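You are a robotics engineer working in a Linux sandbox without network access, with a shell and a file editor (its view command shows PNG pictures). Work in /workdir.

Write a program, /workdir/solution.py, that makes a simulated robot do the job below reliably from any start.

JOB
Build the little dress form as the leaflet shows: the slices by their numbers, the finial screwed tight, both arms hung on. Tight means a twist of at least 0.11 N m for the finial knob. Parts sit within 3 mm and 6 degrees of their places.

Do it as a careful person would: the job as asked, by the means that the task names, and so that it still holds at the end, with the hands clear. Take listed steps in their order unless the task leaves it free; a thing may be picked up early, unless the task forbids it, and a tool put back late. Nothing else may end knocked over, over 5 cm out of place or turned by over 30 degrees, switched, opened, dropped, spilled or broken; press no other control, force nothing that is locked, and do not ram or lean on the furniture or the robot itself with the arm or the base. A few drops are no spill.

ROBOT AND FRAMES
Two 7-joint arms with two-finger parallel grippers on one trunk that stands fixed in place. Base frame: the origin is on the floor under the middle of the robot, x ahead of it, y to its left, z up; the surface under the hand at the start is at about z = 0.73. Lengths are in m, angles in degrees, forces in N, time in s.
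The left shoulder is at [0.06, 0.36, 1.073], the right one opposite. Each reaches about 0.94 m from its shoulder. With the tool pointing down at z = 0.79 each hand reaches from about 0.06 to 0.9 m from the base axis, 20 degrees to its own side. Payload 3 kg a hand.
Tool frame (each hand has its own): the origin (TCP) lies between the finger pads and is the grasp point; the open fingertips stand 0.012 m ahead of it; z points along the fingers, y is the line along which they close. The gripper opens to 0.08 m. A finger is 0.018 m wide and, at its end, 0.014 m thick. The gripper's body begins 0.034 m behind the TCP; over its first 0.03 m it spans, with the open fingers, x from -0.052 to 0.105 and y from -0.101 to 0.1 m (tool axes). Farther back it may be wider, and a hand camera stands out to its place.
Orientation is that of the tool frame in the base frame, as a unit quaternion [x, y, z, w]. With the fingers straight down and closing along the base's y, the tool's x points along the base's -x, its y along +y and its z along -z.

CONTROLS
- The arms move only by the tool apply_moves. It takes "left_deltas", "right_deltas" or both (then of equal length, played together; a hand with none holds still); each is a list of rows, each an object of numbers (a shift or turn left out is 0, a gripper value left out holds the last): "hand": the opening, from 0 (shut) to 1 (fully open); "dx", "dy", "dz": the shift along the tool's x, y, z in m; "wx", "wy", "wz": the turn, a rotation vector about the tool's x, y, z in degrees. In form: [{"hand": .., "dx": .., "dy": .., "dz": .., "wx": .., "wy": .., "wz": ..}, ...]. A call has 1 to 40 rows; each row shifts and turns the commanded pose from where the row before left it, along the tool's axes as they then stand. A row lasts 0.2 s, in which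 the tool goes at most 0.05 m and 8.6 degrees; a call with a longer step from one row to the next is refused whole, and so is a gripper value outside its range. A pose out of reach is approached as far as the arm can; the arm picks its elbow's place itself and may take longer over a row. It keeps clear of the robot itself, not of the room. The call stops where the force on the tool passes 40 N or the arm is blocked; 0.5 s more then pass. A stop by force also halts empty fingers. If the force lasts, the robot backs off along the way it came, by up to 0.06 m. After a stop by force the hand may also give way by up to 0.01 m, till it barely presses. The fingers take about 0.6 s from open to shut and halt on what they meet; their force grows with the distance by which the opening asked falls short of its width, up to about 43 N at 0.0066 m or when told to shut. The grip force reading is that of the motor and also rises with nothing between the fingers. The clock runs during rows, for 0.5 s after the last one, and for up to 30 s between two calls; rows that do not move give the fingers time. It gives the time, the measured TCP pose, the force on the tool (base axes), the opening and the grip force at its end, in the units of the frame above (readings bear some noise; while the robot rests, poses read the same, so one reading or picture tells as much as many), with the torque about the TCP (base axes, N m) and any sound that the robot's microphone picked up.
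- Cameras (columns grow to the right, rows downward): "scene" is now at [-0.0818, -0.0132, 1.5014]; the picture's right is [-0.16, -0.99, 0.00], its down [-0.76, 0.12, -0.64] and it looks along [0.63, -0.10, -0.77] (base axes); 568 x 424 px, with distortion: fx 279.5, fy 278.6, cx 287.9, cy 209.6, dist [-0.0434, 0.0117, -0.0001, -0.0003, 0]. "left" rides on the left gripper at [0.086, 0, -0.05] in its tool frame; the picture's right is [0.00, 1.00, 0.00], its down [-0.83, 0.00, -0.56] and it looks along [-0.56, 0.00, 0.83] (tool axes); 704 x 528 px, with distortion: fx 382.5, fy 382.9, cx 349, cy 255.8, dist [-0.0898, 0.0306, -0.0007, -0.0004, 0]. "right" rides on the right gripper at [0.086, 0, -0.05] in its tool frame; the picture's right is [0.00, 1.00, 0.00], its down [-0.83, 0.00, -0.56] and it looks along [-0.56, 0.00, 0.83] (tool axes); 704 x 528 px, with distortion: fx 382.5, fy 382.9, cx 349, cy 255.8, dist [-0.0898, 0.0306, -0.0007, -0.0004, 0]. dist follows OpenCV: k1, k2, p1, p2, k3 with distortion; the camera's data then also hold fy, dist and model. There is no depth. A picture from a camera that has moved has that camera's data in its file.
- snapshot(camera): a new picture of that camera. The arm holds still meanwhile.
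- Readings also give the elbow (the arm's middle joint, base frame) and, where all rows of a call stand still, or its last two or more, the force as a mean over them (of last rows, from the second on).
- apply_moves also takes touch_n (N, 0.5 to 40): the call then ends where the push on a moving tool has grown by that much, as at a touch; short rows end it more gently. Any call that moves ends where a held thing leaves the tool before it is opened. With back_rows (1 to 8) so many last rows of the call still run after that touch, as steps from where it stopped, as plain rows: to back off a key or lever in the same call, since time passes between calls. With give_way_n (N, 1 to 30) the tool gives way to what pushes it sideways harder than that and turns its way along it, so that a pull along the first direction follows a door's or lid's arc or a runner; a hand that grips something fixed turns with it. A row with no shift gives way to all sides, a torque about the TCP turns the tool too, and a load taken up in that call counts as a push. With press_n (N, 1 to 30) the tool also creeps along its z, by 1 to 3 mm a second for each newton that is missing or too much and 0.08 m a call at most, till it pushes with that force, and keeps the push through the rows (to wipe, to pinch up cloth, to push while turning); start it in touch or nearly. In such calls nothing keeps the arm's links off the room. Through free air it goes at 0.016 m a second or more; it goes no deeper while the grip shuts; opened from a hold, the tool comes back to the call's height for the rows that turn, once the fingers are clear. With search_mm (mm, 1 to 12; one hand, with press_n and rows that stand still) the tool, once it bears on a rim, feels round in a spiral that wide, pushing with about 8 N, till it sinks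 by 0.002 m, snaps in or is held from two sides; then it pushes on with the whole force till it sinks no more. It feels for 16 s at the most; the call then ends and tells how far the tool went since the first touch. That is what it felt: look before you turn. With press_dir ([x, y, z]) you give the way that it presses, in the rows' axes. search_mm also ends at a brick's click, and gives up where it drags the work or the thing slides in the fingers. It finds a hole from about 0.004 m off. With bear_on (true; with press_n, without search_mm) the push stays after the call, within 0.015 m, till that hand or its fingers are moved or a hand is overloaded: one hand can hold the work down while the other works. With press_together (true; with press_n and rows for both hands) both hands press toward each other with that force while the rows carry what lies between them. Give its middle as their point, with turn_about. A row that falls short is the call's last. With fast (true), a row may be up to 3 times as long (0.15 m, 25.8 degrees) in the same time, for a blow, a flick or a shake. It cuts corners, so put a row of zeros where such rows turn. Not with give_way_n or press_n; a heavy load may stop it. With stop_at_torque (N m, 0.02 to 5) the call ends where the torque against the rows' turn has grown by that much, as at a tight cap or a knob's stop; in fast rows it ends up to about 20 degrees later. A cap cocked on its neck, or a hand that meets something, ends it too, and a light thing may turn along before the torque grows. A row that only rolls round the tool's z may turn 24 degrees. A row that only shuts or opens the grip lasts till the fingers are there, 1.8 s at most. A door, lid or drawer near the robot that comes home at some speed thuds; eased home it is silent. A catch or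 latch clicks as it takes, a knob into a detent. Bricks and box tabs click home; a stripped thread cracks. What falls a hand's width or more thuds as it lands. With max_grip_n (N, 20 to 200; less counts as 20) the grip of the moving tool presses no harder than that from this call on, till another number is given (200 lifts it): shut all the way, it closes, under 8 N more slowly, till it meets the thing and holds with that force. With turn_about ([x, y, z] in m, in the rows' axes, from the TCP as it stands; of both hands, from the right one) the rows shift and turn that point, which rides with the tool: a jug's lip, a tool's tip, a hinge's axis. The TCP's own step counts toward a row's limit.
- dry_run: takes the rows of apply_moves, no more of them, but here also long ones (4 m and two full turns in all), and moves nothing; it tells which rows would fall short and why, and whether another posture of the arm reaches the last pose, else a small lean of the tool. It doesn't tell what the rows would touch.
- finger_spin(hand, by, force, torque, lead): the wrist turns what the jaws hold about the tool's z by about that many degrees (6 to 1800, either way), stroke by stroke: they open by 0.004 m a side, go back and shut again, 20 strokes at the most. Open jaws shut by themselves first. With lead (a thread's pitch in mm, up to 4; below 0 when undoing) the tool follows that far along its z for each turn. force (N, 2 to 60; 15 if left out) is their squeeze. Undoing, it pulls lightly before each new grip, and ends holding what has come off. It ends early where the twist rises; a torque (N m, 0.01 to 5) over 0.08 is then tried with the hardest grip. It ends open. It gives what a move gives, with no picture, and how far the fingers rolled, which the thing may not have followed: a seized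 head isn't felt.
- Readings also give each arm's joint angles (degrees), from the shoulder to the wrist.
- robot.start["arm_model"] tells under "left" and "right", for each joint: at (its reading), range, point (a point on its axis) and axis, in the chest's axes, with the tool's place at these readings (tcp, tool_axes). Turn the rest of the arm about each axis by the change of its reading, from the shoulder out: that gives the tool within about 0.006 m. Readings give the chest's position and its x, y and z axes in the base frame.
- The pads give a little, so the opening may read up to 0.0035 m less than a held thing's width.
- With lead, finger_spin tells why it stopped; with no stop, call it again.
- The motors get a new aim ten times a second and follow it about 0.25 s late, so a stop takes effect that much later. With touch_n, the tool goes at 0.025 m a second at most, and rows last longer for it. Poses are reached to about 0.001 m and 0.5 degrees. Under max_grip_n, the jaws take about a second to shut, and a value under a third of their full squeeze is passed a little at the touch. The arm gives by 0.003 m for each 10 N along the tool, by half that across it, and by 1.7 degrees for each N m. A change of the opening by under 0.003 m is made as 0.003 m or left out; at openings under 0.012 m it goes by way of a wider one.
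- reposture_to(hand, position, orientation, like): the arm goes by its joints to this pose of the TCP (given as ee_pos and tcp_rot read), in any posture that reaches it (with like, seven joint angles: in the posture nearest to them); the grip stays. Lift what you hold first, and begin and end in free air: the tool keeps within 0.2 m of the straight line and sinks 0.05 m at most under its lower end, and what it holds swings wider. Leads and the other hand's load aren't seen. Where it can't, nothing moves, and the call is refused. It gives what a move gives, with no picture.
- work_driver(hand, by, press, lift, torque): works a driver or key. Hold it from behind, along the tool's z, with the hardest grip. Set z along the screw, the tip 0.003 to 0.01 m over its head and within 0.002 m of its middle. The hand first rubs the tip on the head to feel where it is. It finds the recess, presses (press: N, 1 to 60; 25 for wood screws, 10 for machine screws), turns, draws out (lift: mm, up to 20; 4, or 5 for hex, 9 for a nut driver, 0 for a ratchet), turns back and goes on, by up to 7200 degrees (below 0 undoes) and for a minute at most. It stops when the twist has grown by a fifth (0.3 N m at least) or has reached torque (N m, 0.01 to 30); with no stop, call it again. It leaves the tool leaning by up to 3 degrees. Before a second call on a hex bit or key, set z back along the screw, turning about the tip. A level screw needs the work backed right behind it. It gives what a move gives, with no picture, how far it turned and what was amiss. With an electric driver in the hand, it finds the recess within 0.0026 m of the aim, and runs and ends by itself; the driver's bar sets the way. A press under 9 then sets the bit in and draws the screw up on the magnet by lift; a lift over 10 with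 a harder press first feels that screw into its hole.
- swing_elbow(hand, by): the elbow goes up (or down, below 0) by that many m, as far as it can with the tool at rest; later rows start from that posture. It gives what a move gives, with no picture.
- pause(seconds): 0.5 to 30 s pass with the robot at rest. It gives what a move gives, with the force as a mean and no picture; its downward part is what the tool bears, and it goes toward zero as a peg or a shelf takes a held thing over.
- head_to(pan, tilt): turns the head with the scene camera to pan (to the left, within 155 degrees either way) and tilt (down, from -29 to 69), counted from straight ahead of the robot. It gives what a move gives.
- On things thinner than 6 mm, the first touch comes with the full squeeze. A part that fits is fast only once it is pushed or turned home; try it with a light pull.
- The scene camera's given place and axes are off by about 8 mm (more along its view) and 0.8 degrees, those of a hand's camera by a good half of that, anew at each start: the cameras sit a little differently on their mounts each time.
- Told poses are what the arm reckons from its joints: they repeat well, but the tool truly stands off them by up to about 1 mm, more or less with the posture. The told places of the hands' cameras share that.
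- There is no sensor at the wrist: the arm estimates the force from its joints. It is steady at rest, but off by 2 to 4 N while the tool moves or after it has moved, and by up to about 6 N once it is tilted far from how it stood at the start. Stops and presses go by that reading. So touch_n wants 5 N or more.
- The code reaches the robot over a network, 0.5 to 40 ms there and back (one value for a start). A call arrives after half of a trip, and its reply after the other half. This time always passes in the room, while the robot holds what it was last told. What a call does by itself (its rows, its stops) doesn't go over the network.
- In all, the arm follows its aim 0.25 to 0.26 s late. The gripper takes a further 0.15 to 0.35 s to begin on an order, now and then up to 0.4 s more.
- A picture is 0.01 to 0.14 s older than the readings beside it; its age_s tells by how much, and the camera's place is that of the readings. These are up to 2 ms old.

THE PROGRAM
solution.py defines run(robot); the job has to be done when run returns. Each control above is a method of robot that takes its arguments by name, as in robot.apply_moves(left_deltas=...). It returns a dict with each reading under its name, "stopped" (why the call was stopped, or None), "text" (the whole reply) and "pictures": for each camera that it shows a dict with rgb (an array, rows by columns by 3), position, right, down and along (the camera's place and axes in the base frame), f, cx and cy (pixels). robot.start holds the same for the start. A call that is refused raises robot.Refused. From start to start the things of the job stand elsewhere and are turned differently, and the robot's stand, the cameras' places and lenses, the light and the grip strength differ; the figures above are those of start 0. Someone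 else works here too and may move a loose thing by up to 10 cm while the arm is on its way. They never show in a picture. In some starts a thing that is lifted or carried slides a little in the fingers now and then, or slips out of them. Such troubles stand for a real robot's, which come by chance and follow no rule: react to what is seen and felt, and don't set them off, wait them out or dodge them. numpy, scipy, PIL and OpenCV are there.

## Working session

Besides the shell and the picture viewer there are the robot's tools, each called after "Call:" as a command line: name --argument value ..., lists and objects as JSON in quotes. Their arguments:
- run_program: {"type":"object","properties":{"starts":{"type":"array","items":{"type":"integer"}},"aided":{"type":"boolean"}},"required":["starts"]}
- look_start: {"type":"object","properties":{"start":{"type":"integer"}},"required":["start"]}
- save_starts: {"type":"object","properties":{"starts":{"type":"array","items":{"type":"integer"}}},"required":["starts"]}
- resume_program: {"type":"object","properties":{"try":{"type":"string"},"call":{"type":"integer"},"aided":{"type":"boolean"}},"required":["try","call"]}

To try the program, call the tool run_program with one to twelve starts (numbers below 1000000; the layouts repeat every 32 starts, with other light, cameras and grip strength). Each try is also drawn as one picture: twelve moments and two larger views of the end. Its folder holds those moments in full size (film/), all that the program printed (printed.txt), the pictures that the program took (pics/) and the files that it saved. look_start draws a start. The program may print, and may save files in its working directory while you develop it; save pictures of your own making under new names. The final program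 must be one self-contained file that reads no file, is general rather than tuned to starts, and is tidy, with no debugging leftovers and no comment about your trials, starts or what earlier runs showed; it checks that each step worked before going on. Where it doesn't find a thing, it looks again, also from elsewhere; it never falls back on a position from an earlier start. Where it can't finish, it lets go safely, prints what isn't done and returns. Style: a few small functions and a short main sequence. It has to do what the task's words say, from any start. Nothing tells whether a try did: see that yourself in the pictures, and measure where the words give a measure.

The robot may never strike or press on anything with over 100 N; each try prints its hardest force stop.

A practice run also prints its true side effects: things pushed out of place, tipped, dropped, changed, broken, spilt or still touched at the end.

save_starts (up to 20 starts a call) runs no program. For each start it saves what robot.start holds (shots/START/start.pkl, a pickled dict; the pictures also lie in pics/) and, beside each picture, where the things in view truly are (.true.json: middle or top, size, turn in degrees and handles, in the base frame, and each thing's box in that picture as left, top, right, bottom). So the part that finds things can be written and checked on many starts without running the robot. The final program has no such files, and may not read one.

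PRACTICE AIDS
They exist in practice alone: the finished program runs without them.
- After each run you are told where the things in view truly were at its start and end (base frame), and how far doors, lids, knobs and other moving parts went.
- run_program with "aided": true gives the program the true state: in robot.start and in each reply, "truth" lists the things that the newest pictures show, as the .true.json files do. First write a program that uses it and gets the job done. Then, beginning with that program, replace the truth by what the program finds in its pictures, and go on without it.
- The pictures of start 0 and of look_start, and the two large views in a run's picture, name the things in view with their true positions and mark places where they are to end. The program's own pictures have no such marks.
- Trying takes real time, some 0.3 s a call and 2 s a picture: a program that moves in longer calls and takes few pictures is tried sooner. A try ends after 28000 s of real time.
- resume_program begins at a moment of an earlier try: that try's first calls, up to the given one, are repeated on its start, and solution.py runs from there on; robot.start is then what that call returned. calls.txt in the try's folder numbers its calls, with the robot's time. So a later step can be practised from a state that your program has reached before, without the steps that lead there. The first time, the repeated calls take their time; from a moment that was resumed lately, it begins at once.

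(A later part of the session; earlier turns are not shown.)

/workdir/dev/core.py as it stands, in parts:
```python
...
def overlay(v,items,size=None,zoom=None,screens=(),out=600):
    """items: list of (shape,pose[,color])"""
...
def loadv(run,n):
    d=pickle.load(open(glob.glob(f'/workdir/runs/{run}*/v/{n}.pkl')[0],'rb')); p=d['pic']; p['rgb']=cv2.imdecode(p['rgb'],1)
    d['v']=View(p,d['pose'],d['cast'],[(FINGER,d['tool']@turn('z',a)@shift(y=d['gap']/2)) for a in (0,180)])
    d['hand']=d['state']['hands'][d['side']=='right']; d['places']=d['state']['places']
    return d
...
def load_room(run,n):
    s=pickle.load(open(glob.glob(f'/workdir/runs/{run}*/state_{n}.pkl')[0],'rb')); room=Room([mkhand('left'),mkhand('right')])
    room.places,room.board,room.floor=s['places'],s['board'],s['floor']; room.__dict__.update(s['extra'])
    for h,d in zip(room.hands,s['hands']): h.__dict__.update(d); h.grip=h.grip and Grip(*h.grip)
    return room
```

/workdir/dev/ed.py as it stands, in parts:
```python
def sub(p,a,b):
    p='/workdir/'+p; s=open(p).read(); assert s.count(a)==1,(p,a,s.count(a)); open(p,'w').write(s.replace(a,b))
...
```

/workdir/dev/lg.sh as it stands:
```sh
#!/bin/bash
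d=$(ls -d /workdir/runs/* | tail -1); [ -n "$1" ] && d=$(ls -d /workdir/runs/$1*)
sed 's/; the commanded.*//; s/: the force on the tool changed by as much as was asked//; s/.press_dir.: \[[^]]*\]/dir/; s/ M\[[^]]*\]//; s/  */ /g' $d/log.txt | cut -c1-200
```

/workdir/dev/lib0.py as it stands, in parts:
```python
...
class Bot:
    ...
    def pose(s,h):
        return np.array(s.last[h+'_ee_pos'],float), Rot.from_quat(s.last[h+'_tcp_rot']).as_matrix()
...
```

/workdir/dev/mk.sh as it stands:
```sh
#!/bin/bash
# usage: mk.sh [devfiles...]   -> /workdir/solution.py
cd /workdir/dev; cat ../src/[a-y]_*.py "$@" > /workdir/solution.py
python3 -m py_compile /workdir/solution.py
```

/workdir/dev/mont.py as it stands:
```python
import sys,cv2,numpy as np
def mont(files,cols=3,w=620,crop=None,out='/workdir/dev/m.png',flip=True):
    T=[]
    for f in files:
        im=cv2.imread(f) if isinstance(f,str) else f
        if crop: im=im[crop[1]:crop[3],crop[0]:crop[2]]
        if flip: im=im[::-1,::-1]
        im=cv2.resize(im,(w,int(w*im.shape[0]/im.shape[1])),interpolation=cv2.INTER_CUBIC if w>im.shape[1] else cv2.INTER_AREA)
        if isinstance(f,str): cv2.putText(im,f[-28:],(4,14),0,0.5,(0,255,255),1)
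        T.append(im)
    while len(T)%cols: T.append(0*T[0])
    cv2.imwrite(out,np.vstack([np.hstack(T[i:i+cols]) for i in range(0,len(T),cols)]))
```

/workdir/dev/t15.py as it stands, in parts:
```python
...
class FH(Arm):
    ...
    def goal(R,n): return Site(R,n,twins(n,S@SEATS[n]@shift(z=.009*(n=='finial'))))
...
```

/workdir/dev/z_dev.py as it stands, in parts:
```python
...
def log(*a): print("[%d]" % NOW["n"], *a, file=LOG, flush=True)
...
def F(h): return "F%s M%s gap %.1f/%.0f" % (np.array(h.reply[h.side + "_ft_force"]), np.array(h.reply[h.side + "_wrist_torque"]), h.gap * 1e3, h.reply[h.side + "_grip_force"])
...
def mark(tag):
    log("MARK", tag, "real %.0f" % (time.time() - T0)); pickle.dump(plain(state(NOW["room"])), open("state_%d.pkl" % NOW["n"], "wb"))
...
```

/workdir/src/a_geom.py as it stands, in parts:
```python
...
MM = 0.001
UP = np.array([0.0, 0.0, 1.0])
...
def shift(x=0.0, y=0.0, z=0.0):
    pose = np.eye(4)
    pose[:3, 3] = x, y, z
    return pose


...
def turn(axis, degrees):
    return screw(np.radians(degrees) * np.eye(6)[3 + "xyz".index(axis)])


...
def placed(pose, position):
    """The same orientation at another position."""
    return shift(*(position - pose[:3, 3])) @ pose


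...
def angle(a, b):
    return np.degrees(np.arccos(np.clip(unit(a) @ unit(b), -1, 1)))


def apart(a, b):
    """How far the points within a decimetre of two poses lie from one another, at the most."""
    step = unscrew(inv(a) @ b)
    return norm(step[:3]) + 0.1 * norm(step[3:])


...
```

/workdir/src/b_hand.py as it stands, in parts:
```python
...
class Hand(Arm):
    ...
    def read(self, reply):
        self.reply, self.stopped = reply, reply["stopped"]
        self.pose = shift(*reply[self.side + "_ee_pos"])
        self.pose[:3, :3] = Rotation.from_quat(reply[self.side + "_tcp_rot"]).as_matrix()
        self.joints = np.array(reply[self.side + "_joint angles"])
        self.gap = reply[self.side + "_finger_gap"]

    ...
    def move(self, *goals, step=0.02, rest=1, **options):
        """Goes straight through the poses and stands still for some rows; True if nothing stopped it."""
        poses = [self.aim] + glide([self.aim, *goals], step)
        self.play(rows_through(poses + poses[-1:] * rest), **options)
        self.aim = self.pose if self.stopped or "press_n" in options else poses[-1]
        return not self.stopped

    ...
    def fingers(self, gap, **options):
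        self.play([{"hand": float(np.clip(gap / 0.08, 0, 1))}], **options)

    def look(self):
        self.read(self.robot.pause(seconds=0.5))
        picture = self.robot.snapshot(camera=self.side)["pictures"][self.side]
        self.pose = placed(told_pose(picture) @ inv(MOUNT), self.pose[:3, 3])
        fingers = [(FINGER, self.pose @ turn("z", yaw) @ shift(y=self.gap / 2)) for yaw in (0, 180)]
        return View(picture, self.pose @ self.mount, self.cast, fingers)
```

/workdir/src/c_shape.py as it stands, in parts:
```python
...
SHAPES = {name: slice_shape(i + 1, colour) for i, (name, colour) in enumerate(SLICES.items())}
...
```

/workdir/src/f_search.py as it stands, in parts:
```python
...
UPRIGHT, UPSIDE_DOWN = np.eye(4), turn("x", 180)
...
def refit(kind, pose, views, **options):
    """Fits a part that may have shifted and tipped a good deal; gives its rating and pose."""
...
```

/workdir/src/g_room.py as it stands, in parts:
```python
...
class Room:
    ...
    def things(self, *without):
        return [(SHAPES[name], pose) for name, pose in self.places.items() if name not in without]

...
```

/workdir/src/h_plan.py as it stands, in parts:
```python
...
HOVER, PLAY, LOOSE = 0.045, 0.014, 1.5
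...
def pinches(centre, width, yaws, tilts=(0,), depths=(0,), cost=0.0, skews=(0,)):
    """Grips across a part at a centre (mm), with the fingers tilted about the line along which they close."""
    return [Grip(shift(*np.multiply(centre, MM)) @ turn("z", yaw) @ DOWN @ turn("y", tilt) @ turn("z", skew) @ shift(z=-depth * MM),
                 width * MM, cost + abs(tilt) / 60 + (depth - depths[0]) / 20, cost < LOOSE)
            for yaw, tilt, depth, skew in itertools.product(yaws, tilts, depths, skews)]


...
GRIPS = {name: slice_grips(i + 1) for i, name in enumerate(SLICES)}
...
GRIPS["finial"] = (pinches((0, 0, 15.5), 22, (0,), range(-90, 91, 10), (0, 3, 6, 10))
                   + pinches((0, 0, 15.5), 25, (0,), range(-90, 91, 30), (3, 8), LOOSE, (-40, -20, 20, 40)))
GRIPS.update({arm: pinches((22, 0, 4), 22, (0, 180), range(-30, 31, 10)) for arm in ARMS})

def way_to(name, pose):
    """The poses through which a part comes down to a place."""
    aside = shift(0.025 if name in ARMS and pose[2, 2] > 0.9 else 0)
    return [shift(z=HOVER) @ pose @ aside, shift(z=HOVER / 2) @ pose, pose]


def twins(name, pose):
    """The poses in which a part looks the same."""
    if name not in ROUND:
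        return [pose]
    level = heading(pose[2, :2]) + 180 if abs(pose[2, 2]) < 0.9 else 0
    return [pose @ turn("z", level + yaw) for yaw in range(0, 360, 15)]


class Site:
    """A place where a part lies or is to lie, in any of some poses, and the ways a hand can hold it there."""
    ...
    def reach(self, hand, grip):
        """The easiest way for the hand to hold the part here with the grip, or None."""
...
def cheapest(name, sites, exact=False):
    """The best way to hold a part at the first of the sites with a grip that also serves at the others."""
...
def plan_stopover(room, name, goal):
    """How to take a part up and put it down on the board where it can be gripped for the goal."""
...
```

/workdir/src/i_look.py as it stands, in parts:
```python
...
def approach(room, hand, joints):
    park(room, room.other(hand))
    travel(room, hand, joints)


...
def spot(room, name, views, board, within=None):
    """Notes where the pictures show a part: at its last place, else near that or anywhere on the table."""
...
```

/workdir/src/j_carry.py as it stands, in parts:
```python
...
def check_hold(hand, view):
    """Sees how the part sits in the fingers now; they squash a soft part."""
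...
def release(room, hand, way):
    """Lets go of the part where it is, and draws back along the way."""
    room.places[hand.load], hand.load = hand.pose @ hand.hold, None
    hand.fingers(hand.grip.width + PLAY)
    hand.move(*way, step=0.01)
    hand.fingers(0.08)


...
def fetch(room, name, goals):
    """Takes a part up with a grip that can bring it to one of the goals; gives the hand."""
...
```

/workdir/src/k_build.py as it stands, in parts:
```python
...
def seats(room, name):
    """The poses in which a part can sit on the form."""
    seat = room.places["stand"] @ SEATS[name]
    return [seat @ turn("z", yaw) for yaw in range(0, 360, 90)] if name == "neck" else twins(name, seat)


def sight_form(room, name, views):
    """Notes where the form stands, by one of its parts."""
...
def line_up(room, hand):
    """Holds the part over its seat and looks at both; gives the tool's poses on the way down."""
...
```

```bash
cd /workdir; cat src/e_calib.py src/f_search.py; cat dev/ed.py dev/t24.py dev/t15.py dev/t16.py; ls runs
```

```text
# ---------------------------------------------------------------- the board, whose grid sets the cameras right

BOARD_Z, TABLE_Z = 0.739, 0.730


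def greenish(colour):
    return (colour[..., 1] > 1.05 * colour[..., 0]) & (colour[..., 1] > 0.95 * colour[..., 2])


def find_board(views):
    """The board is the large green rectangle on the table."""
    step = 4 * MM
    x, y = np.meshgrid(np.arange(0, 1.2, step), np.arange(-0.9, 0.9, step))
    plane, votes = np.dstack([x, y, np.full_like(x, BOARD_Z)]), np.zeros(x.shape)
    for view in views:
        seen = view.frames(plane) & (norm(plane - view.pose[:3, 3], axis=2) < 2 * (view.pose[2, 3] - BOARD_Z))
        votes[seen] += np.where(greenish(view.sample(view.project(plane[seen]))), 1, -0.6)
    best, patch = (0.3, None), np.dstack([*np.meshgrid(np.arange(-65, 66), np.arange(-120, 121)), np.zeros((241, 131))])
    for yaw in np.arange(-10, 10.1, 1.0):
        inside = (abs(apply(turn("z", -yaw), patch * step))[..., :2] < SHAPES["board"].box[1, :2]).all(2)
        match = cv2.filter2D(np.sign(votes), -1, inside / inside.sum(), borderType=cv2.BORDER_CONSTANT)
        if match.max() > best[0]:
            best = match.max(), shift(*plane.reshape(-1, 3)[match.argmax()]) @ turn("z", yaw)
    return best[1]


def colour_cast(views, board):
    """The tint of the board's green in these views."""
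    points = apply(board, SHAPES["board"].points)
    colours = np.concatenate([view.sample(view.project(points[view.shows(points)])) for view in views])
    return np.median(tint(colours[greenish(colours)]), axis=0)


def grid_lines(view, board, reach):
    """Pieces of the board's main grid lines: a point of each, its normal and the ray that it is seen on."""
    xs, ys = np.arange(-150, 151, 50) * MM, np.arange(-425, 426, 50) * MM
    middles, normals = np.array([((x, y + 0.025, 0), (1, 0, 0)) for x in xs for y in ys[:-1]]
                                + [((x + 0.025, y, 0), (0, 1, 0)) for x in xs[:-1] for y in ys]).transpose(1, 0, 2)
    near = view.frames(apply(board, middles), 25) & (norm(apply(board, middles) - view.pose[:3, 3], axis=1) < 0.45)
    middles, normals = middles[near], normals[near]
    offsets, along = np.arange(-reach, reach, 0.25 * MM), np.linspace(-0.018, 0.018, 19)
    colour = view.sample(view.project(apply(board, middles[:, None, None] + offsets[:, None, None] * normals[:, None, None]
                                            + along[:, None] * np.cross(normals, UP)[:, None, None])))
    bright = np.log(colour.sum(3) + 3).mean(2)
    ridge = gaussian_filter1d(bright, 2, mode="nearest") - gaussian_filter1d(bright, 8, mode="nearest")
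    crest = ridge[:, 1:-1].argmax(1) + 1
    before, top, after = (ridge[np.arange(len(ridge)), crest + i] for i in (-1, 0, 1))
    offset = offsets[crest] + 0.25 * MM * np.clip((after - before) / np.maximum(4 * top - 2 * (before + after), 1e-9), -1, 1)
    good = (greenish(colour).mean((1, 2)) > 0.9) & (top > 0.03)
    return middles[good], normals[good], apply(inv(view.pose) @ board, middles + offset[:, None] * normals)[good]


def grid_errors(camera, board, lines):
    middles, normals, rays = lines
    camera = inv(board) @ camera
    rays = rays @ camera[:3, :3].T
    return ((camera[:3, 3] - rays * camera[2, 3] / rays[:, 2:] - middles) * normals).sum(1) / MM


def calibrate(views):
    """Corrects the poses of one camera's views; gives the error of its mount and the board's pose."""
    told, board, guess = [view.pose for view in views], find_board(views), np.zeros(10)
    if board is None:
        raise Trouble("the work board is not seen")

    def poses(x):
        return [pose @ screw(x) for pose in told], board @ screw(np.r_[x[6:9], 0, 0, x[9]])

    def errors(x):
        cameras, where = poses(x)
        return np.concatenate([grid_errors(camera, where, found) for camera, found in zip(cameras, lines)]
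                              + [x * (50, 50, 50, 30, 30, 30, 10, 10, 500, 10)])

    for reach in (14 * MM, 8 * MM, 4 * MM, 3 * MM):
        lines = [grid_lines(view, poses(guess)[1], reach) for view in views]
        guess = least_squares(errors, guess, loss="cauchy", f_scale=reach * 150).x
        for view, pose in zip(views, poses(guess)[0]):
            view.pose = pose
    if np.sum(abs(errors(guess)) < 0.5) < 80:
        raise Trouble("the board's grid is not seen well")
    return screw(guess), poses(guess)[1]


# ---------------------------------------------------------------- finding parts

# For each kind of part: the materials that give it away, the main one first, and the ways it can lie.
UPRIGHT, UPSIDE_DOWN = np.eye(4), turn("x", 180)
KINDS = {name: (("linen", colour), [UPRIGHT]) for name, colour in SLICES.items()}
KINDS.update(stand=(("walnut",), [UPRIGHT]), disc=(("walnut",), [UPRIGHT]),
             neck=(("linen", "brass"), [UPRIGHT, turn("y", 97)]), finial=(("brass",), [turn("y", 90), UPRIGHT]))
KINDS.update({arm: (("linen",), [turn("x", 90), turn("x", -90)]) for arm in ARMS})
ROUND = ("neck", "disc", "finial")


def settled(shape, pose, board):
    """The pose lowered onto the board or the table; over the board's edge the shape leans."""
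    pose = inv(board) @ pose
    pose = shift(z=-apply(pose, shape.corners)[:, 2].min()) @ pose
    points, middle, (bottom, half) = apply(pose, shape.corners), apply(pose, shape.middle), SHAPES["board"].box
    axis = np.argmax(abs(middle[:2]) - half[:2])
    outward = np.eye(3)[axis] * np.sign(middle[axis])
    overhang = points[points[:, 2] < MM] @ outward - half[axis]
    if overhang.min() > 0:
        return board @ shift(z=bottom[2]) @ pose
    if abs(middle[axis]) > half[axis]:
        lean = np.arcsin(-bottom[2] / max(overhang.max(), 25 * MM)) * np.cross(UP, outward)
        pose = screw(np.r_[outward * half[axis], lean]) @ shift(*-outward * half[axis]) @ pose
    return board @ pose


def colour_match(kind, pose, views, shifts=np.zeros((1, 3)), screens=()):
    """How well the pictures show a part's materials on it and not around it, for each shift of it (0 to 1)."""
    shape, found, around = SHAPES[kind], {}, [np.zeros((len(shifts), 1))]
    points, normals = apply(pose, shape.points), shape.normals @ pose[:3, :3].T
    for view in views:
        def likeness(chosen, material):
            chosen = chosen[::len(chosen) // 30 + 1]
            chosen = chosen[view.shows(chosen, screens)]
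            return view.sample(view.project(chosen + shifts[:, None]), view.likeness(material))

        facing = (normals * unit(view.pose[:3, 3] - points)).sum(1)
        for material in np.unique(shape.materials[facing > 0.35]):
            found.setdefault(material, []).append(likeness(points[(facing > 0.35) & (shape.materials == material)], material))
        halo = (points + 3 * MM * normals)[abs(facing) < 0.2]
        beyond = apply(inv(pose), 3 * halo - 2 * view.pose[:3, 3])
        around.append(likeness(halo[~shape.hides(inv(pose)[:3] @ view.pose[:, 3], beyond)], KINDS[kind][0][0]))
    found = [values for values in map(np.hstack, found.values()) if values.shape[1] > 2] or [np.zeros((len(shifts), 1))]
    match = np.average([np.log(values.mean(1) + 0.03) for values in found], 0, [values.shape[1] for values in found])
    return np.exp(match) * (1 - 0.6 * np.hstack(around).mean(1))


def colour_spots(kind, rest, views, area, others):
    """The places in an area (a grid of points) above which the most of a part's materials show."""
    shape, votes = SHAPES[kind], []
    points = apply(shift(z=-apply(rest, shape.corners)[:, 2].min()) @ rest, shape.points)
    for material in KINDS[kind][0]:
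        own = points[(shape.materials == material) & (shape.normals @ rest[2, :3] > -0.3)]
        plane, total, count = area + own[:, 2].mean() * UP, 0, 0.3
        for view in views:
            weight = view.frames(plane) * (0.3 / norm(plane - view.pose[:3, 3], axis=2)).clip(0, 1) ** 3
            total, count = total + weight * view.sample(view.project(plane), view.likeness(material)), count + weight
        size = 0.7 * points[:, :2].std(0).mean() * (1 + len(votes)) / norm(area[0, 1] - area[0, 0])
        votes.append(cv2.GaussianBlur(total / count, (0, 0), size))
    peaks = (votes[0] == cv2.dilate(votes[0], np.ones((9, 9)))) & (votes[0] > 0.05)
    for other, pose in others:
        peaks[peaks] = other.depth(apply(inv(pose), area[peaks] + 0.01 * UP)) < -4 * MM
    strength = np.prod(np.add(votes, 0.002), axis=0)[peaks]
    return area[peaks][np.argsort(-strength)[:min(6, np.sum(strength > 0.05 * strength.max(initial=0)))]]


def judge(kind, pose, views, spread, reach=8, screens=(), **options):
    """Fits a part to the pictures; gives how well they bear it out (0 to 1), and its pose."""
    pose, edges = fit(SHAPES[kind], pose, views, spread, reach, screens, **options)
    return edges * colour_match(kind, pose, views, screens=[(SHAPES[kind], pose), *screens])[0], pose


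def nearest(views, point, count=3):
    seeing = [view for view in views if view.frames(point, 20) and view.shows(point[None])[0]]
    return sorted(seeing, key=lambda view: norm(view.pose[:3, 3] - point))[:count]


def sweep(kind, rest, spot, views, board, yaws, step):
    """For each yaw of a part that lies near a spot: the best match of its colours, and the pose."""
    shape, shifts, guesses = SHAPES[kind], block(range(-4, 5), range(-4, 5), (0,)) * step, []
    for yaw in (0,) if kind in ROUND and abs(rest[2, 2]) > 0.9 else yaws:
        pose = shift(*spot) @ turn("z", yaw) @ rest @ shift(*-shape.middle)
        match = colour_match(kind, settled(shape, pose, board), views, shifts)
        guesses.append((match.max(), settled(shape, shift(*shifts[match.argmax()]) @ pose, board)))
    return guesses


def best_of(guesses):
    return max(guesses, key=lambda guess: guess[0], default=(0.0, None))


def either_way(kind, pose):
    """The pose, and for an oval part also that with its front at the back."""
    middle = SHAPES[kind].middle
    return [pose @ shift(*middle) @ turn("z", yaw) @ shift(*-middle) for yaw in (0, 180)[:1 + (kind not in ROUND + ARMS)]]


def refit(kind, pose, views, **options):
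    """Fits a part that may have shifted and tipped a good deal; gives its rating and pose."""
    middle, lots = SHAPES[kind].middle, np.random.default_rng(0).normal(0, (0.004,) * 3 + (0.2,) * 3, (40, 6))
    found = judge(kind, pose, views, (2, 2, 2, 4, 4, 4), 14, **options)
    for lot in np.r_[lots, lots / 3]:
        if found[0] > 0.45:
            break
        tried = (found[1] if found[0] > 0.2 else pose) @ shift(*middle) @ screw(lot) @ shift(*-middle)
        found = best_of([found, judge(kind, tried, views, (4, 4, 4, 10, 10, 10), 14, **options)])
    return found


def search(kind, views, area, board, others=()):
    """Looks for a part within an area (a grid of points) among other things; gives its rating and pose."""
    shape, guesses = SHAPES[kind], []
    for rest in KINDS[kind][1]:
        for spot in colour_spots(kind, rest, views, area, others):
            close = nearest(views, spot + 0.02 * UP, 2)
            match, pose = best_of(sweep(kind, rest, spot, close, board, range(0, 360, 45), 2 * MM + shape.radius / 16))
            if match > max(0.1, 0.5 * best_of(guesses)[0]):
                turned = sweep(kind, rest, apply(pose, shape.middle), close, board, range(0, 360, 12), 1.5 * MM)
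                crests = maximum_filter1d([match for match, _ in turned], 5, mode="wrap")
                guesses += [guess for guess, crest in zip(turned, crests) if guess[0] == crest]

    def tried(pose):
        return judge(kind, pose, nearest(views, apply(pose, shape.middle)), (5, 5, 3, 4, 4, 10), 8, others)

    guesses = sorted(guesses, key=lambda guess: -guess[0])[:5]
    rating, pose = best_of(tried(pose) for match, pose in guesses if match > 0.7 * guesses[0][0])
    return best_of(map(tried, either_way(kind, pose) if rating else ()))


def find_leaflet(view, board):
    """The leaflet stands behind the board, where it hides the table's wood; gives its rating and pose."""
    face = block((0,), np.arange(-0.245, 0.25, 0.014), np.arange(-0.021, 0.12, 0.014))
    outside = np.where((abs(face[:, 1]) > 0.21) | (face[:, 2] < 0), 1, -1)
    shifts, guesses = block(np.arange(-0.12, 0.15, 0.01), np.arange(-0.3, 0.3, 0.01), (0,)), []
    for yaw in range(-24, 25, 3):
        pose = board @ shift(0.33, 0, TABLE_Z - BOARD_Z) @ turn("z", yaw)
        points = apply(pose @ shift(-0.096, 0, 0.004) @ turn("y", 28), face) + shifts[:, None]
        match = np.sqrt(view.sample(view.project(points), view.likeness("wood"))) @ outside
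        guesses.append((match.max(), shift(*shifts[match.argmax()]) @ pose))
    fits = [fit(SHAPES["leaflet"], pose, [view], (20, 20, 2, 0.5, 0.5, 4), 10)
            for _, pose in sorted(guesses, key=lambda guess: -guess[0])[:4]]
    return best_of(found[::-1] for found in fits)


def grid_around(pose, depth, width):
    x, y = np.meshgrid(np.arange(-depth, depth, 4 * MM), np.arange(-width, width, 4 * MM))
    return apply(pose, np.dstack([x, y, np.zeros_like(x)]))
def sub(p,a,b):
    p='/workdir/'+p; s=open(p).read(); assert s.count(a)==1,(p,a,s.count(a)); open(p,'w').write(s.replace(a,b))
def between(p,a,b,new):
    p='/workdir/'+p; s=open(p).read(); i=s.index(a); j=s.index(b,i+1) if b else len(s); open(p,'w').write(s[:i]+new+s[j:])
from core import *
fs=sorted(int(f[:-4]) for f in os.listdir(glob.glob(f'/workdir/runs/{sys.argv[1]}*/v')[0]))
if len(sys.argv)>2: fs=list(map(int,sys.argv[2:]))
ims=[np.ascontiguousarray(loadv(sys.argv[1],n)['v'].rgb[...,::-1]).astype(np.uint8) for n in fs]
mont(ims,2,704,flip=False)
from core import *
from truth import things
class FH(Arm):
    def __init__(s,side): super().__init__(1 if side=='left' else -1); s.side=side; s.joints=s.rest; s.gap=.08; s.load=None
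def room_of(s):
    T=things(s); R=Room([FH('left'),FH('right')]); b=tr(T,'board')[0]
    B=shift(*b['centre'][:2],BOARD_Z)@turn('z',wrap(b['yaw'],90)); R.board=B; R.floor=BOARD_Z
    lf=tr(T,'leaflet'); R.places['leaflet']=shift(*lf[0]['centre'][:2],TABLE_Z)@turn('z',wrap(lf[0]['yaw'],90)) if lf else B@shift(.31,0,-.009)
    R.places['rack']=B@shift(.1,-.355)@turn('z',90)
    for i,a in enumerate(ARMS): R.places[a]=R.places['rack']@turn('z',180*i)@shift(.037,0,.095)
    for n in ['stand']+list(SLICES)+['neck','disc','finial']:
        t=tr(T,n)
        if not t: continue
        t=t[0]; rest=turn('y',t['tilt']) if t['tilt']>60 else np.eye(4)
        R.places[n]=settled(SHAPES[n],shift(*t['centre'])@turn('z',t['yaw'])@rest@shift(*-SHAPES[n].middle),B)
    R.places['disc']=B@shift(-.115,0,.0085)
    return R
def desc(r): 
    z=(r.pose@r.grip.pose); return '%s w%.0f t%.0f'%(r.hand.side[0],r.grip.width*1e3,np.degrees(np.arcsin(z[2,0])))
if __name__=='__main__':
  for s in [int(a) for a in sys.argv[1:]] or range(32):
    R=room_of(s); o=[]; t0=time.time(); S=R.places['stand']
    if not serves(R,S):
        try: r=plan_stand(R); g=r[1].pose; o.append('STAND %s %s'%(diff(g,S)[[0,1,5]].round(),desc(r[0]))); R.places['stand']=S=g
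        except Trouble as e: o.append(str(e))
    def goal(R,n): return Site(R,n,twins(n,S@SEATS[n]@shift(z=.009*(n=='finial'))))
    def carry(r,g,n):
        h=r.hand; R.route(h,r.joints); h.joints=r.joints; h.load=n; h.hold=inv(r.grip.pose); h.gap=r.grip.width
        try: R.route(h,g.joints); h.load=None; h.gap=.08; R.places[n]=g.pose; h.joints=g.joints; R.route(h,h.rest)
        finally: h.joints=h.rest; h.load=None; h.gap=.08
    for n in SEATS:
        if n not in R.places: o.append(n+' unseen'); continue
        F=built_up_to(R,n,S)
        try:
            if not cheapest(n,[Site(F,n,twins(n,R.places[n]))]):
                r=plan_stopover(R,n,goal(F,n)); o.append('PRE %s %s'%(n,desc(r[0]))); carry(*r,n)
        except Trouble as e: o.append('PRE %s FAIL %s'%(n,e))
    for n in SEATS:
        if n not in R.places: continue
        try:
            d=''; G=goal(R,n); r=cheapest(n,[Site(R,n,twins(n,R.places[n])),G],True)
            if not r:
                r=plan_stopover(R,n,G); d=desc(r[0])+' => '; carry(*r,n); r=cheapest(n,[Site(R,n,twins(n,R.places[n])),G],True)
            carry(*r,n); d+=desc(r[0])
            if '=>' in d or (not d.endswith('t0') and not d.endswith('t-0') and n not in ARMS): o.append('%s %s'%(n[:4],d))
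        except Trouble as e: o.append('%s FAIL %s'%(n,e))
        R.places[n]=S@SEATS[n]
    print(s,'%.0fs'%(time.time()-t0),' | '.join(o),flush=True)
from t15 import *
def why(R,n,pose,grips=None):
    st=Site(R,n,[pose])
    for h in R.hands:
      for g in grips or GRIPS[n]:
        tools=[p@g.pose for p in way_to(n,pose)]; boxes=hand_boxes(min(g.width+PLAY,.08))
        c=np.array([min(R.hand_clearance(t,b[None],st.obstacles) for t in tools) for b in boxes])*1e3
        q,s=h.postures(tools)
        print(h.side[0],'w%.0f'%(g.width*1e3),'yaw %4.0f tilt %3.0f'%(heading(g.pose[:3,1]),np.degrees(np.arcsin(g.pose[2,0]))),c.round(0),None if q is None else (q[0].round(),round(R.arm_clearance(h.forward(q[-1]),st.others)*1e3)))
if __name__=='__main__':
    R=room_of(5); S=R.places['stand']
    for n in list(SEATS)[:-1]: R.places[n]=S@SEATS[n]
    why(R,'second arm',S@SEATS['second arm'])
    R=room_of(13); why(R,'belly',R.places['belly'],GRIPS['belly'][:22:2]+GRIPS['belly'][21:22]); print(inv(R.board)@R.places['belly'])
002_start1
004_start0
005_start0
006_start0
007_start1
007_start11
007_start15
007_start16
007_start20
007_start25
007_start26
007_start28
007_start4
007_start5
007_start8
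007_start9
008_start1
009_start1
010_start1
011_start1
012_start0
013_start0
014_start0
015_start0
016_start0
017_start0
018_start0
019_start0
020_start0
021_start0
```

```bash
cd /workdir/dev; ./lg.sh 021 | tail -40
```

```text
[283] TAKE disc right w29 tilt -0 cost 0.02
[286] travel l [ -4. -42. 0. 130. 0. 92. -4.] dq 0.4 t 431
[288] travel r [ 33. 19. -1. 142. 0. 19. 2.] dq 0.9 t 434
[290] judge disc 0.67 [ 0.76 0.25 -0.29 -0.39 0.97 -0.06] T [0.3 0.6 0.2] yaw 90.1 tilt 1.0/0
[291] fingers 43 {} F[ 3.1 -0.3 2. ] gap 44.6/0
[292] move r {} err [ 0.37 -0.46 0.16 -0.01 -0.04 -0.21] F[2.5 0.7 3. ] gap 41.5/0
[293] move r {'touch_n': 8} err [ 0.27 -0.26 -0.04 -0.01 -0.04 -0.21] F[2.9 1.3 1.2] gap 41.5/0
[294] fingers 0 {'max_grip_n': 30} F[3. 1.2 1.1] gap 27.8/27
[295] move r {} err [-0.23 -0.56 -0.54 -0.01 -0.04 -0.21] F[ 2.4 -1.3 -1.3] gap 27.8/27
[297] refit disc 0.54 s 0.986 [ 0.21 -0.04 0.12 0.38 -0.62 0.27] T [ 0. 0.5 -0.2] yaw 120.3 tilt 0.3/0
[297] hold [ 0.01 0.38 -0.1 -0.03 -0.33 -0.35]
[300] travel r [ 26. 9. 0. 109. 0. 61. 3.] dq 0.2 t 450
[302] refit disc 0.52 s 0.987 [ 0.17 -0.03 -0.01 0.45 -0.29 0.12] T [ 0. 0.1 -0.6] yaw 120.2 tilt 0.8/1
[302] hold [-0.03 0.32 -0.1 -0.18 -0.56 -0.41]
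[302] judge neck 0.48 [ 0.27 0.13 0.23 -0. 0. -0. ] T [-0. 0. 0.1] yaw 178.7 tilt 0.0/0
[302] MARK lined disc real 161
[303] move r {} err [ 0.05 0.07 -0.02 0.02 0.19 -0.13] F[ 3.6 -0.9 0.2] gap 27.8/28
[304] move r {'touch_n': 6} err [ 0.35 -0.23 1.68 -0.09 0.16 -0.13] F[ 3.3 -0.9 3.4] gap 27.8/27
[304] HEIGHT [ 0.4 -0.2 -0.3]
[305] fingers 43 {} F[ 2.6 -0.3 0.3] gap 42.7/0
[306] move r {} err [-0.25 -0.03 0.38 -0.09 0.16 -0.13] F[4.2 0.3 0.5] gap 42.7/0
[309] refit disc 0.67 s 1.000 [ 0.43 0.13 -0.09 -0.47 1.23 -0.09] T [ 0.4 0.2 -0.6] yaw 120.6 tilt 1.3/0
[309] MARK done disc real 175
[309] TAKE finial left w25 tilt 15 cost 3.62
[311] travel r [ -4. -42. 0. 130. 0. 92. -4.] dq 0.3 t 470
[313] travel l [ 42. 26. 5. 128. 13. 40. 4.] dq 1.0 t 474
[315] judge finial 0.73 [ 0.16 0.62 -0.03 0.75 0.32 -3.42] T [ 0.2 0.8 -0.5] yaw -82.6 tilt 81.7/78
[315] Traceback (most recent call last):
 File "solution.py", line 1353, in g
 try: f(robot)
 ~^^^^^^^
 File "solution.py", line 1374, in run
 hand = fetch(room, "finial", seats(room, "finial"))
 File "solution.py", line 1192, in fetch
 first, second = direct or plan_stopover(room, name, goal)
 ~~~~~~~~~~~~~^^^^^^^^^^^^^^^^^^
 File "solution.py", line 977, in plan_stopover
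 raise Trouble("no grip is found for the " + name)
<run_path>.Trouble: no grip is found for the finial
```

```bash
cd /workdir/dev; cat > t27.py <<'E'
from core import *
room=load_room('021',309); d=loadv('021',315); v=d['v']; h=room.hands[0]
print(spot(room,'finial',[v],h.board,0.06))
P=room.places['finial']; print((inv(room.board)@P).round(3)); print(P.round(3))
print({k:(inv(room.board)@p)[:3,3].round(3) for k,p in room.places.items() if k not in room.mounted})
start=Site(room,'finial',twins('finial',P)); goal=Site(room,'finial',seats(room,'finial'))
for g in GRIPS['finial']:
    o=[]
    for h in room.hands:
        a=start.reach(h,g); b=goal.reach(h,g)
        o.append((None if not a else round(a.cost,2), None if not b else round(b.cost,2)))
    tilt=angle(g.pose[:3,2],-UP)
    if any(x[0] for x in o): print('w%.0f tilt %.0f z %s depth %.0f'%(g.width*1e3,tilt,g.pose[:3,2].round(2),norm(g.pose[:3,3]-[0,0,.0155])*1e3),o)
for g in GRIPS['finial'][:76:4]:
    print(round(angle(g.pose[:3,2],-UP)),[None if not goal.reach(h,g) else round(goal.reach(h,g).cost,2) for h in room.hands])
im=overlay(v,[(SHAPES['finial'],P)],size=300); cv2.imwrite('m.png',im)
E
python3 t27.py
```

```text
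True
[[-0.03 -0.97 -0.25 -0.19]
 [ 0.14 -0.25  0.96  0.09]
 [-0.99 -0.01  0.14 -0.  ]
 [ 0.    0.    0.    1.  ]]
[[-0.03 -0.97 -0.25  0.39]
 [ 0.14 -0.25  0.96 -0.02]
 [-0.99 -0.01  0.14  0.74]
 [ 0.    0.    0.    1.  ]]
{'leaflet': array([ 0.32,  0.03, -0.01]), 'rack': array([ 0.1 , -0.35,  0.  ]), 'first arm': array([ 0.1 , -0.32,  0.1 ]), 'second arm': array([ 0.1 , -0.39,  0.1 ]), 'stand': array([ 0.02,  0.01, -0.  ]), 'finial': array([-0.19,  0.09, -0.  ])}
w25 tilt 60 z [ 0.87  0.   -0.5 ] depth 8 [(np.float64(1.27), None), (np.float64(0.68), None)]
90 [np.float64(2.82), None]
80 [np.float64(2.65), np.float64(3.61)]
70 [np.float64(3.72), np.float64(2.55)]
60 [np.float64(2.48), np.float64(2.19)]
50 [np.float64(1.01), np.float64(1.37)]
40 [np.float64(0.74), np.float64(0.9)]
30 [np.float64(0.54), np.float64(0.58)]
20 [np.float64(0.36), np.float64(0.64)]
10 [np.float64(0.18), np.float64(0.2)]
0 [np.float64(0.0), np.float64(0.0)]
10 [np.float64(0.17), np.float64(0.18)]
20 [np.float64(0.38), np.float64(0.66)]
30 [np.float64(0.55), np.float64(0.6)]
40 [np.float64(0.76), np.float64(0.91)]
50 [np.float64(1.03), np.float64(1.39)]
60 [np.float64(1.93), np.float64(2.18)]
70 [np.float64(2.8), np.float64(2.55)]
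80 [np.float64(2.9), np.float64(2.76)]
90 [np.float64(3.09), np.float64(3.32)]
```

View /workdir/dev/m.png

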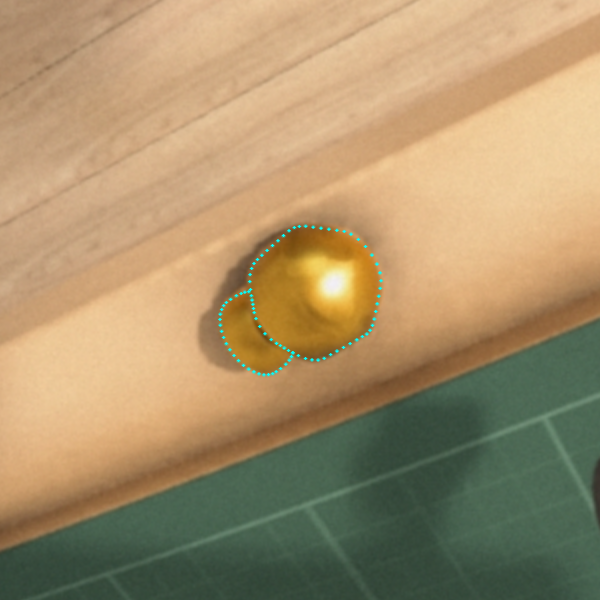

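```bash
cd /workdir/dev; cat > /tmp/e.py <<'E'
import sys; sys.path.insert(0,'/workdir/dev')
from ed import *
sub('src/h_plan.py','''(3, 8), LOOSE, (-40, -20, 20, 40)))''','''(3, 8), LOOSE, (-40, -20, 20, 40))
                   + pinches((0, 0, 14.5), 29, (0,), (-90, 90), (7, 10), LOOSE - 1.5, (-90, 90)))''')
sub('src/f_search.py','[turn("y", 90), UPRIGHT]','[turn("y", 78), UPRIGHT]')
E
python3 /tmp/e.py; grep -n "def pinches" -A6 ../src/h_plan.py
```

```text
16:def pinches(centre, width, yaws, tilts=(0,), depths=(0,), cost=0.0, skews=(0,)):
17-    """Grips across a part at a centre (mm), with the fingers tilted about the line along which they close."""
18-    return [Grip(shift(*np.multiply(centre, MM)) @ turn("z", yaw) @ DOWN @ turn("y", tilt) @ turn("z", skew) @ shift(z=-depth * MM),
19-                 width * MM, cost + abs(tilt) / 60 + (depth - depths[0]) / 20, cost < LOOSE)
20-            for yaw, tilt, depth, skew in itertools.product(yaws, tilts, depths, skews)]
21-
22-
```

```bash
cd /workdir/dev; cat > /tmp/e.py <<'E'
import sys; sys.path.insert(0,'/workdir/dev')
from ed import *
sub('src/h_plan.py','''(3, 8), LOOSE, (-40, -20, 20, 40))
                   + pinches((0, 0, 14.5), 29, (0,), (-90, 90), (7, 10), LOOSE - 1.5, (-90, 90)))''','''(3, 8), LOOSE + 1.5, (-40, -20, 20, 40))
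                   + pinches((0, 0, 14.5), 29, (0,), (-90, 90), (7, 10), LOOSE, (-90, 90)))''')
E
python3 /tmp/e.py; cat > t27.py <<'E'
from core import *
room=load_room('021',309); d=loadv('021',315); v=d['v']; h=room.hands[0]
spot(room,'finial',[v],h.board,0.06)
goal=Site(room,'finial',seats(room,'finial'))
t=time.time(); a,b=plan_stopover(room,'finial',goal); print(time.time()-t,a.hand.side,a.grip.width,(a.pose@a.grip.pose).round(2),b.pose.round(3))
room.places['finial']=b.pose
r=cheapest('finial',[Site(room,'finial',twins('finial',b.pose)),goal],True); print(r[0].hand.side,angle(r[0].grip.pose[:3,2],-UP),(r[0].pose@r[0].grip.pose).round(2),(r[1].pose@r[1].grip.pose).round(2))
E
python3 t27.py
```

```text
6.394498825073242 right 0.029 [[ 0.94  0.25  0.21  0.38]
 [ 0.21 -0.96  0.2  -0.01]
 [ 0.26 -0.14 -0.96  0.75]
 [ 0.    0.    0.    1.  ]] [[ 0.21  0.    0.98  0.47]
 [-0.    1.    0.    0.07]
 [-0.98 -0.    0.21  0.75]
 [ 0.    0.    0.    1.  ]]
left 40.00000000000001 [[-0.79  0.   -0.62  0.49]
 [ 0.    1.   -0.    0.07]
 [ 0.62 -0.   -0.79  0.75]
 [ 0.    0.    0.    1.  ]] [[-0.62  0.59  0.52  0.59]
 [ 0.45  0.81 -0.38 -0.09]
 [-0.64  0.   -0.77  1.02]
 [ 0.    0.    0.    1.  ]]
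```

```bash
cd /workdir/dev; cp ../runs/021_start0/state_309.pkl st309.pkl; cat > e4.py <<'E'

@guarded
def run(robot):
    robot, room = start(robot, "/workdir/dev/st309.pkl")
    name = "finial"
    hand = fetch(room, name, seats(room, name))
    way = line_up(room, hand); mark("lined " + name)
    hand.move(*way[:2], rest=2)
    hand.move(way[2], step=2 * MM, touch_n=6); log("HEIGHT", ((hand.pose - way[2])[:3, 3] * 1e3).round(1))
    hand.move(rest=4, press_n=8, press_dir=(-hand.pose[2, :3]).tolist()); log("HEIGHT", ((hand.pose - way[2])[:3, 3] * 1e3).round(1))
    check_hold(hand, hand.look())
    release(room, hand, way[1::-1])
    rating, pose = refit(name, room.places[name], [hand.look()], screens=room.things(name))
    mark("set")
    seat = seats(room, name)[0]; top = placed(seat, np.r_[seat[:2, 3], pose[2, 3]]); room.places[name] = top
    reach = min(filter(None, (Site(room, name, twins(name, top)).reach(h, g) for h in room.hands for g in GRIPS[name] if g.cost == 0)), key=lambda r: r.cost)
    hand = reach.hand; approach(room, hand, reach.joints); view = hand.look(); sight_form(room, "neck", [view]); refit(name, top, [view], screens=room.things(name))
    seat = min(seats(room, name), key=lambda s: apart(s, reach.pose)); top = placed(seat, np.r_[seat[:2, 3], pose[2, 3]])
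    way = [p @ reach.grip.pose for p in way_to(name, top)]
    hand.fingers(reach.grip.width + PLAY); hand.move(*way, rest=2, touch_n=8); mark("around")
    for i in range(4):
        hand.read(robot.finger_spin(hand=hand.side, by=1800, lead=1, torque=0.18)); log("SPIN", ((hand.pose - way[2])[:3, 3] * 1e3).round(1), F(hand), hand.joints, hand.reply["text"][:700], list(hand.reply))
        refit(name, top, [hand.look()], screens=room.things(name))
        if "twist" in hand.reply["text"] and i: break
    hand.aim = hand.pose; hand.move(shift(z=0.05) @ hand.pose); hand.fingers(0.08); hand.look(); mark("screwed")
E
./mk.sh z_dev.py e4.py
```

```text
(no output)
```

Call:
resume_program --try "021_start0" --call 309 --aided true

```text
start 0: the program ran to its end; ended at 748 s after 80 calls; force stops 0; side effects: none; picture: runs/022_start0/film.png
truly, at the start (base frame, m): dress form stand middle [0.596, -0.096, 0.78], turned 40.0 degrees; hem slice middle [0.623, -0.276, 0.753], turned -39.0 degrees; hip slice middle [0.463, 0.282, 0.753], turned 21.0 degrees; belly slice middle [0.55, -0.446, 0.753], turned 95.0 degrees; waist slice middle [0.712, 0.051, 0.753], turned 111.0 degrees; midriff slice middle [0.505, -0.322, 0.753], turned -78.0 degrees; rib slice middle [0.697, 0.18, 0.753], turned 104.0 degrees; bust slice middle [0.554, 0.1, 0.753], turned 158.0 degrees; shoulder slice middle [0.434, -0.504, 0.754], turned 157.0 degrees; form neck middle [0.442, -0.236, 0.759], turned 100.0 degrees; neck disc middle [0.46, -0.11, 0.749], turned -90.0 degrees; form arm middle [0.675, -0.515, 0.797], turned -90.0 degrees; form arm middle [0.675, -0.415, 0.797], turned 90.0 degrees; finial knob middle [0.382, -0.011, 0.741], turned -176.0 degrees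; dress form leaflet middle [0.895, -0.084, 0.863], turned -88.0 degrees; green work board middle [0.575, -0.11, 0.782], turned -90.0 degrees
truly, at the end (base frame, m): dress form stand middle [0.596, -0.096, 0.78], turned 40.0 degrees; hem slice middle [0.595, -0.095, 0.828], turned 38.0 degrees; hip slice middle [0.595, -0.095, 0.848], turned 36.0 degrees; belly slice middle [0.595, -0.096, 0.868], turned 34.0 degrees; waist slice middle [0.595, -0.097, 0.888], turned 32.0 degrees; midriff slice middle [0.596, -0.099, 0.907], turned 30.0 degrees; rib slice middle [0.597, -0.1, 0.927], turned 28.0 degrees; bust slice middle [0.597, -0.1, 0.947], turned 27.0 degrees; shoulder slice middle [0.595, -0.097, 0.968], turned 25.0 degrees; form neck middle [0.595, -0.096, 0.993], turned 110.0 degrees; neck disc middle [0.595, -0.097, 1.002], turned -116.0 degrees; form arm middle [0.675, -0.514, 0.797], turned -90.0 degrees; form arm middle [0.675, -0.415, 0.797], turned 90.0 degrees; finial knob middle [0.595, -0.096, 1.019], turned 51.0 degrees; green work board middle [0.575, -0.11, 0.782], turned -90.0 degrees; dress form leaflet middle [0.895, -0.084, 0.863], turned -88.0 degrees
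```

```bash
cd /workdir/dev; ./lg.sh 022 | tail -75; grep SPIN ../runs/022_start0/log.txt | cut -c1-900
```

```text
right_wrist_torque: [0.05, 0.16, -0.22]
right_finger_gap: 0.0797
right_grip_force: 0.0
right_joint angles: [-3.3, -41.8, -0.2, 130.1, -0.1, 91.8, -3.3]
right_elbow: [-0.089, -0.3519, 1.3642]
chest posit ['stopped', 'text', 'time', 'left_ee_pos', 'left_tcp_rot', 'left_ft_force', 'left_mean force', 'left_wrist_torque', 'left_finger_gap', 'left_grip_force', 'left_joint angles', 'left_elbow',
[376] refit finial 0.67 s 1.000 [-0.04 -1.39 -1.78 -0.35 0.32 0.61] T [ 0.1 -1.1 0.5] yaw -98.7 tilt 0.5/0
[377] finger_spin fingers rolled: 900.0 | strokes: 6
[377] SPIN [-1.2 0.6 2.1] F[ 0.4 -1.2 -2. ] gap 33.1/0 [ 6.6 37.1 45. 83.1 -26. 69.9 -192.8] time: 692.9
left_ee_pos: [0.5949, -0.0941, 1.0274]
left_tcp_rot: [0.834, -0.552, 0.004, 0.009]
left_ft_force: [0.4, -1.2, -2.0]
left_mean force: [0.51, -1.43, -1.78]
left_wrist_torque: [-0.19, 0.07, 0.09]
left_finger_gap: 0.0331
left_grip_force: 0.1
left_joint angles: [6.6, 37.1, 45.0, 83.1, -26.0, 69.9, -192.8]
left_elbow: [0.2889, 0.2751, 1.2901]
right_ee_pos: [0.3793, -0.3799, 1.2505]
right_tcp_rot: [0.001, 1.0, 0.0, 0.0]
right_ft_force: [2.3, -0.9, 1.0]
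right_mean force: [2.34, -0.96, 1.03]
right_wrist_torque: [0.14, 0.18, -0.2]
right_finger_gap: 0.0797
right_grip_force: 0.1
right_joint angles: [-3.3, -41.8, -0.2, 130.1, -0.1, 91.8, -3.3]
right_elbow: [-0.089, -0.3519, 1.3642]
chest posi ['stopped', 'text', 'time', 'left_ee_pos', 'left_tcp_rot', 'left_ft_force', 'left_mean force', 'left_wrist_torque', 'left_finger_gap', 'left_grip_force', 'left_joint angles', 'left_elbow', 
[379] refit finial 0.67 s 1.000 [-0.44 -2.05 -4.01 0.41 0.45 3.32] T [-0.3 -0.7 1.3] yaw 79.0 tilt 0.6/0
[380] finger_spin fingers rolled: 191.0 | strokes: 4 | stopped: the twist at the wrist rose to the torque asked for
[380] SPIN [-1.2 0.2 2.2] F[ 0.2 -0.6 -0.8] gap 34.1/0 [ 23.8 30.7 21. 83.8 -11. 66.9 -48.9] time: 727.8
left_ee_pos: [0.5949, -0.0945, 1.0275]
left_tcp_rot: [0.739, 0.674, -0.004, 0.006]
left_ft_force: [0.2, -0.6, -0.8]
left_mean force: [0.24, -0.5, -0.61]
left_wrist_torque: [-0.14, 0.17, 0.1]
left_finger_gap: 0.0341
left_grip_force: 0.1
left_joint angles: [23.8, 30.7, 21.0, 83.8, -11.0, 66.9, -48.9]
left_elbow: [0.2561, 0.2409, 1.3049]
right_ee_pos: [0.3793, -0.3799, 1.2505]
right_tcp_rot: [0.001, 1.0, 0.0, 0.0]
right_ft_force: [1.4, -2.1, 1.0]
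right_mean force: [1.44, -2.05, 1.04]
right_wrist_torque: [0.32, 0.12, -0.22]
right_finger_gap: 0.0797
right_grip_force: 0.1
right_joint angles: [-3.3, -41.8, -0.2, 130.1, -0.1, 91.8, -3.3]
right_elbow: [-0.089, -0.3519, 1.3642]
chest posit ['stopped', 'text', 'time', 'left_ee_pos', 'left_tcp_rot', 'left_ft_force', 'left_mean force', 'left_wrist_torque', 'left_finger_gap', 'left_grip_force', 'left_joint angles', 'left_elbow',
[382] refit finial 0.71 s 1.000 [-0.74 0.21 -4.82 -3.43 1.07 29.91] T [0.4 1.5 0.5] yaw -59.4 tilt 3.6/0
[383] finger_spin fingers rolled: 18.0 | strokes: 2 | stopped: the twist at the wrist rose to the torque asked for
[383] SPIN [-0.9 0.3 2.2] F[ 1.5 -0.6 -1. ] gap 34.1/0 [ 21.3 31.4 24.3 83.6 -12.7 67.2 -68.8] time: 742.4
left_ee_pos: [0.5952, -0.0944, 1.0275]
left_tcp_rot: [0.848, 0.529, -0.004, 0.007]
left_ft_force: [1.5, -0.6, -1.0]
left_mean force: [1.55, -0.71, -1.05]
left_wrist_torque: [-0.15, 0.29, 0.05]
left_finger_gap: 0.0341
left_grip_force: 0.1
left_joint angles: [21.3, 31.4, 24.3, 83.6, -12.7, 67.2, -68.8]
left_elbow: [0.2611, 0.245, 1.304]
right_ee_pos: [0.3793, -0.3799, 1.2505]
right_tcp_rot: [0.001, 1.0, 0.0, 0.0]
right_ft_force: [1.1, -1.8, 0.8]
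right_mean force: [1.18, -1.84, 0.83]
right_wrist_torque: [0.27, 0.11, -0.24]
right_finger_gap: 0.0797
right_grip_force: 0.1
right_joint angles: [-3.3, -41.8, -0.2, 130.1, -0.1, 91.8, -3.3]
right_elbow: [-0.089, -0.3519, 1.3642]
chest posit ['stopped', 'text', 'time', 'left_ee_pos', 'left_tcp_rot', 'left_ft_force', 'left_mean force', 'left_wrist_torque', 'left_finger_gap', 'left_grip_force', 'left_joint angles', 'left_elbow',
[385] refit finial 0.56 s 1.000 [-0.56 -0.8 -5.18 3.97 -6.17 11.83] T [0.6 0.5 0.1] yaw -75.6 tilt 7.3/0
[386] move l {} err [-0.3 -0.1 -0.2 0.02 -0.07 0. ] F[-0.4 -0.7 -0.7] gap 34.1/0
[389] MARK screwed real 830
[374] SPIN [-0.5  1.   0.1] F[ 0.7 -0.8 -0.9] M[-0.13  0.18  0.14] gap 34.1/0 [   8.6   36.4   42.3   83.1  -25.4   69.7 -193. ] time: 630.7
[377] SPIN [-1.2  0.6  2.1] F[ 0.4 -1.2 -2. ] M[-0.19  0.07  0.09] gap 33.1/0 [   6.6   37.1   45.    83.1  -26.    69.9 -192.8] time: 692.9
[380] SPIN [-1.2  0.2  2.2] F[ 0.2 -0.6 -0.8] M[-0.14  0.17  0.1 ] gap 34.1/0 [ 23.8  30.7  21.   83.8 -11.   66.9 -48.9] time: 727.8
[383] SPIN [-0.9  0.3  2.2] F[ 1.5 -0.6 -1. ] M[-0.15  0.29  0.05] gap 34.1/0 [ 21.3  31.4  24.3  83.6 -12.7  67.2 -68.8] time: 742.4
```

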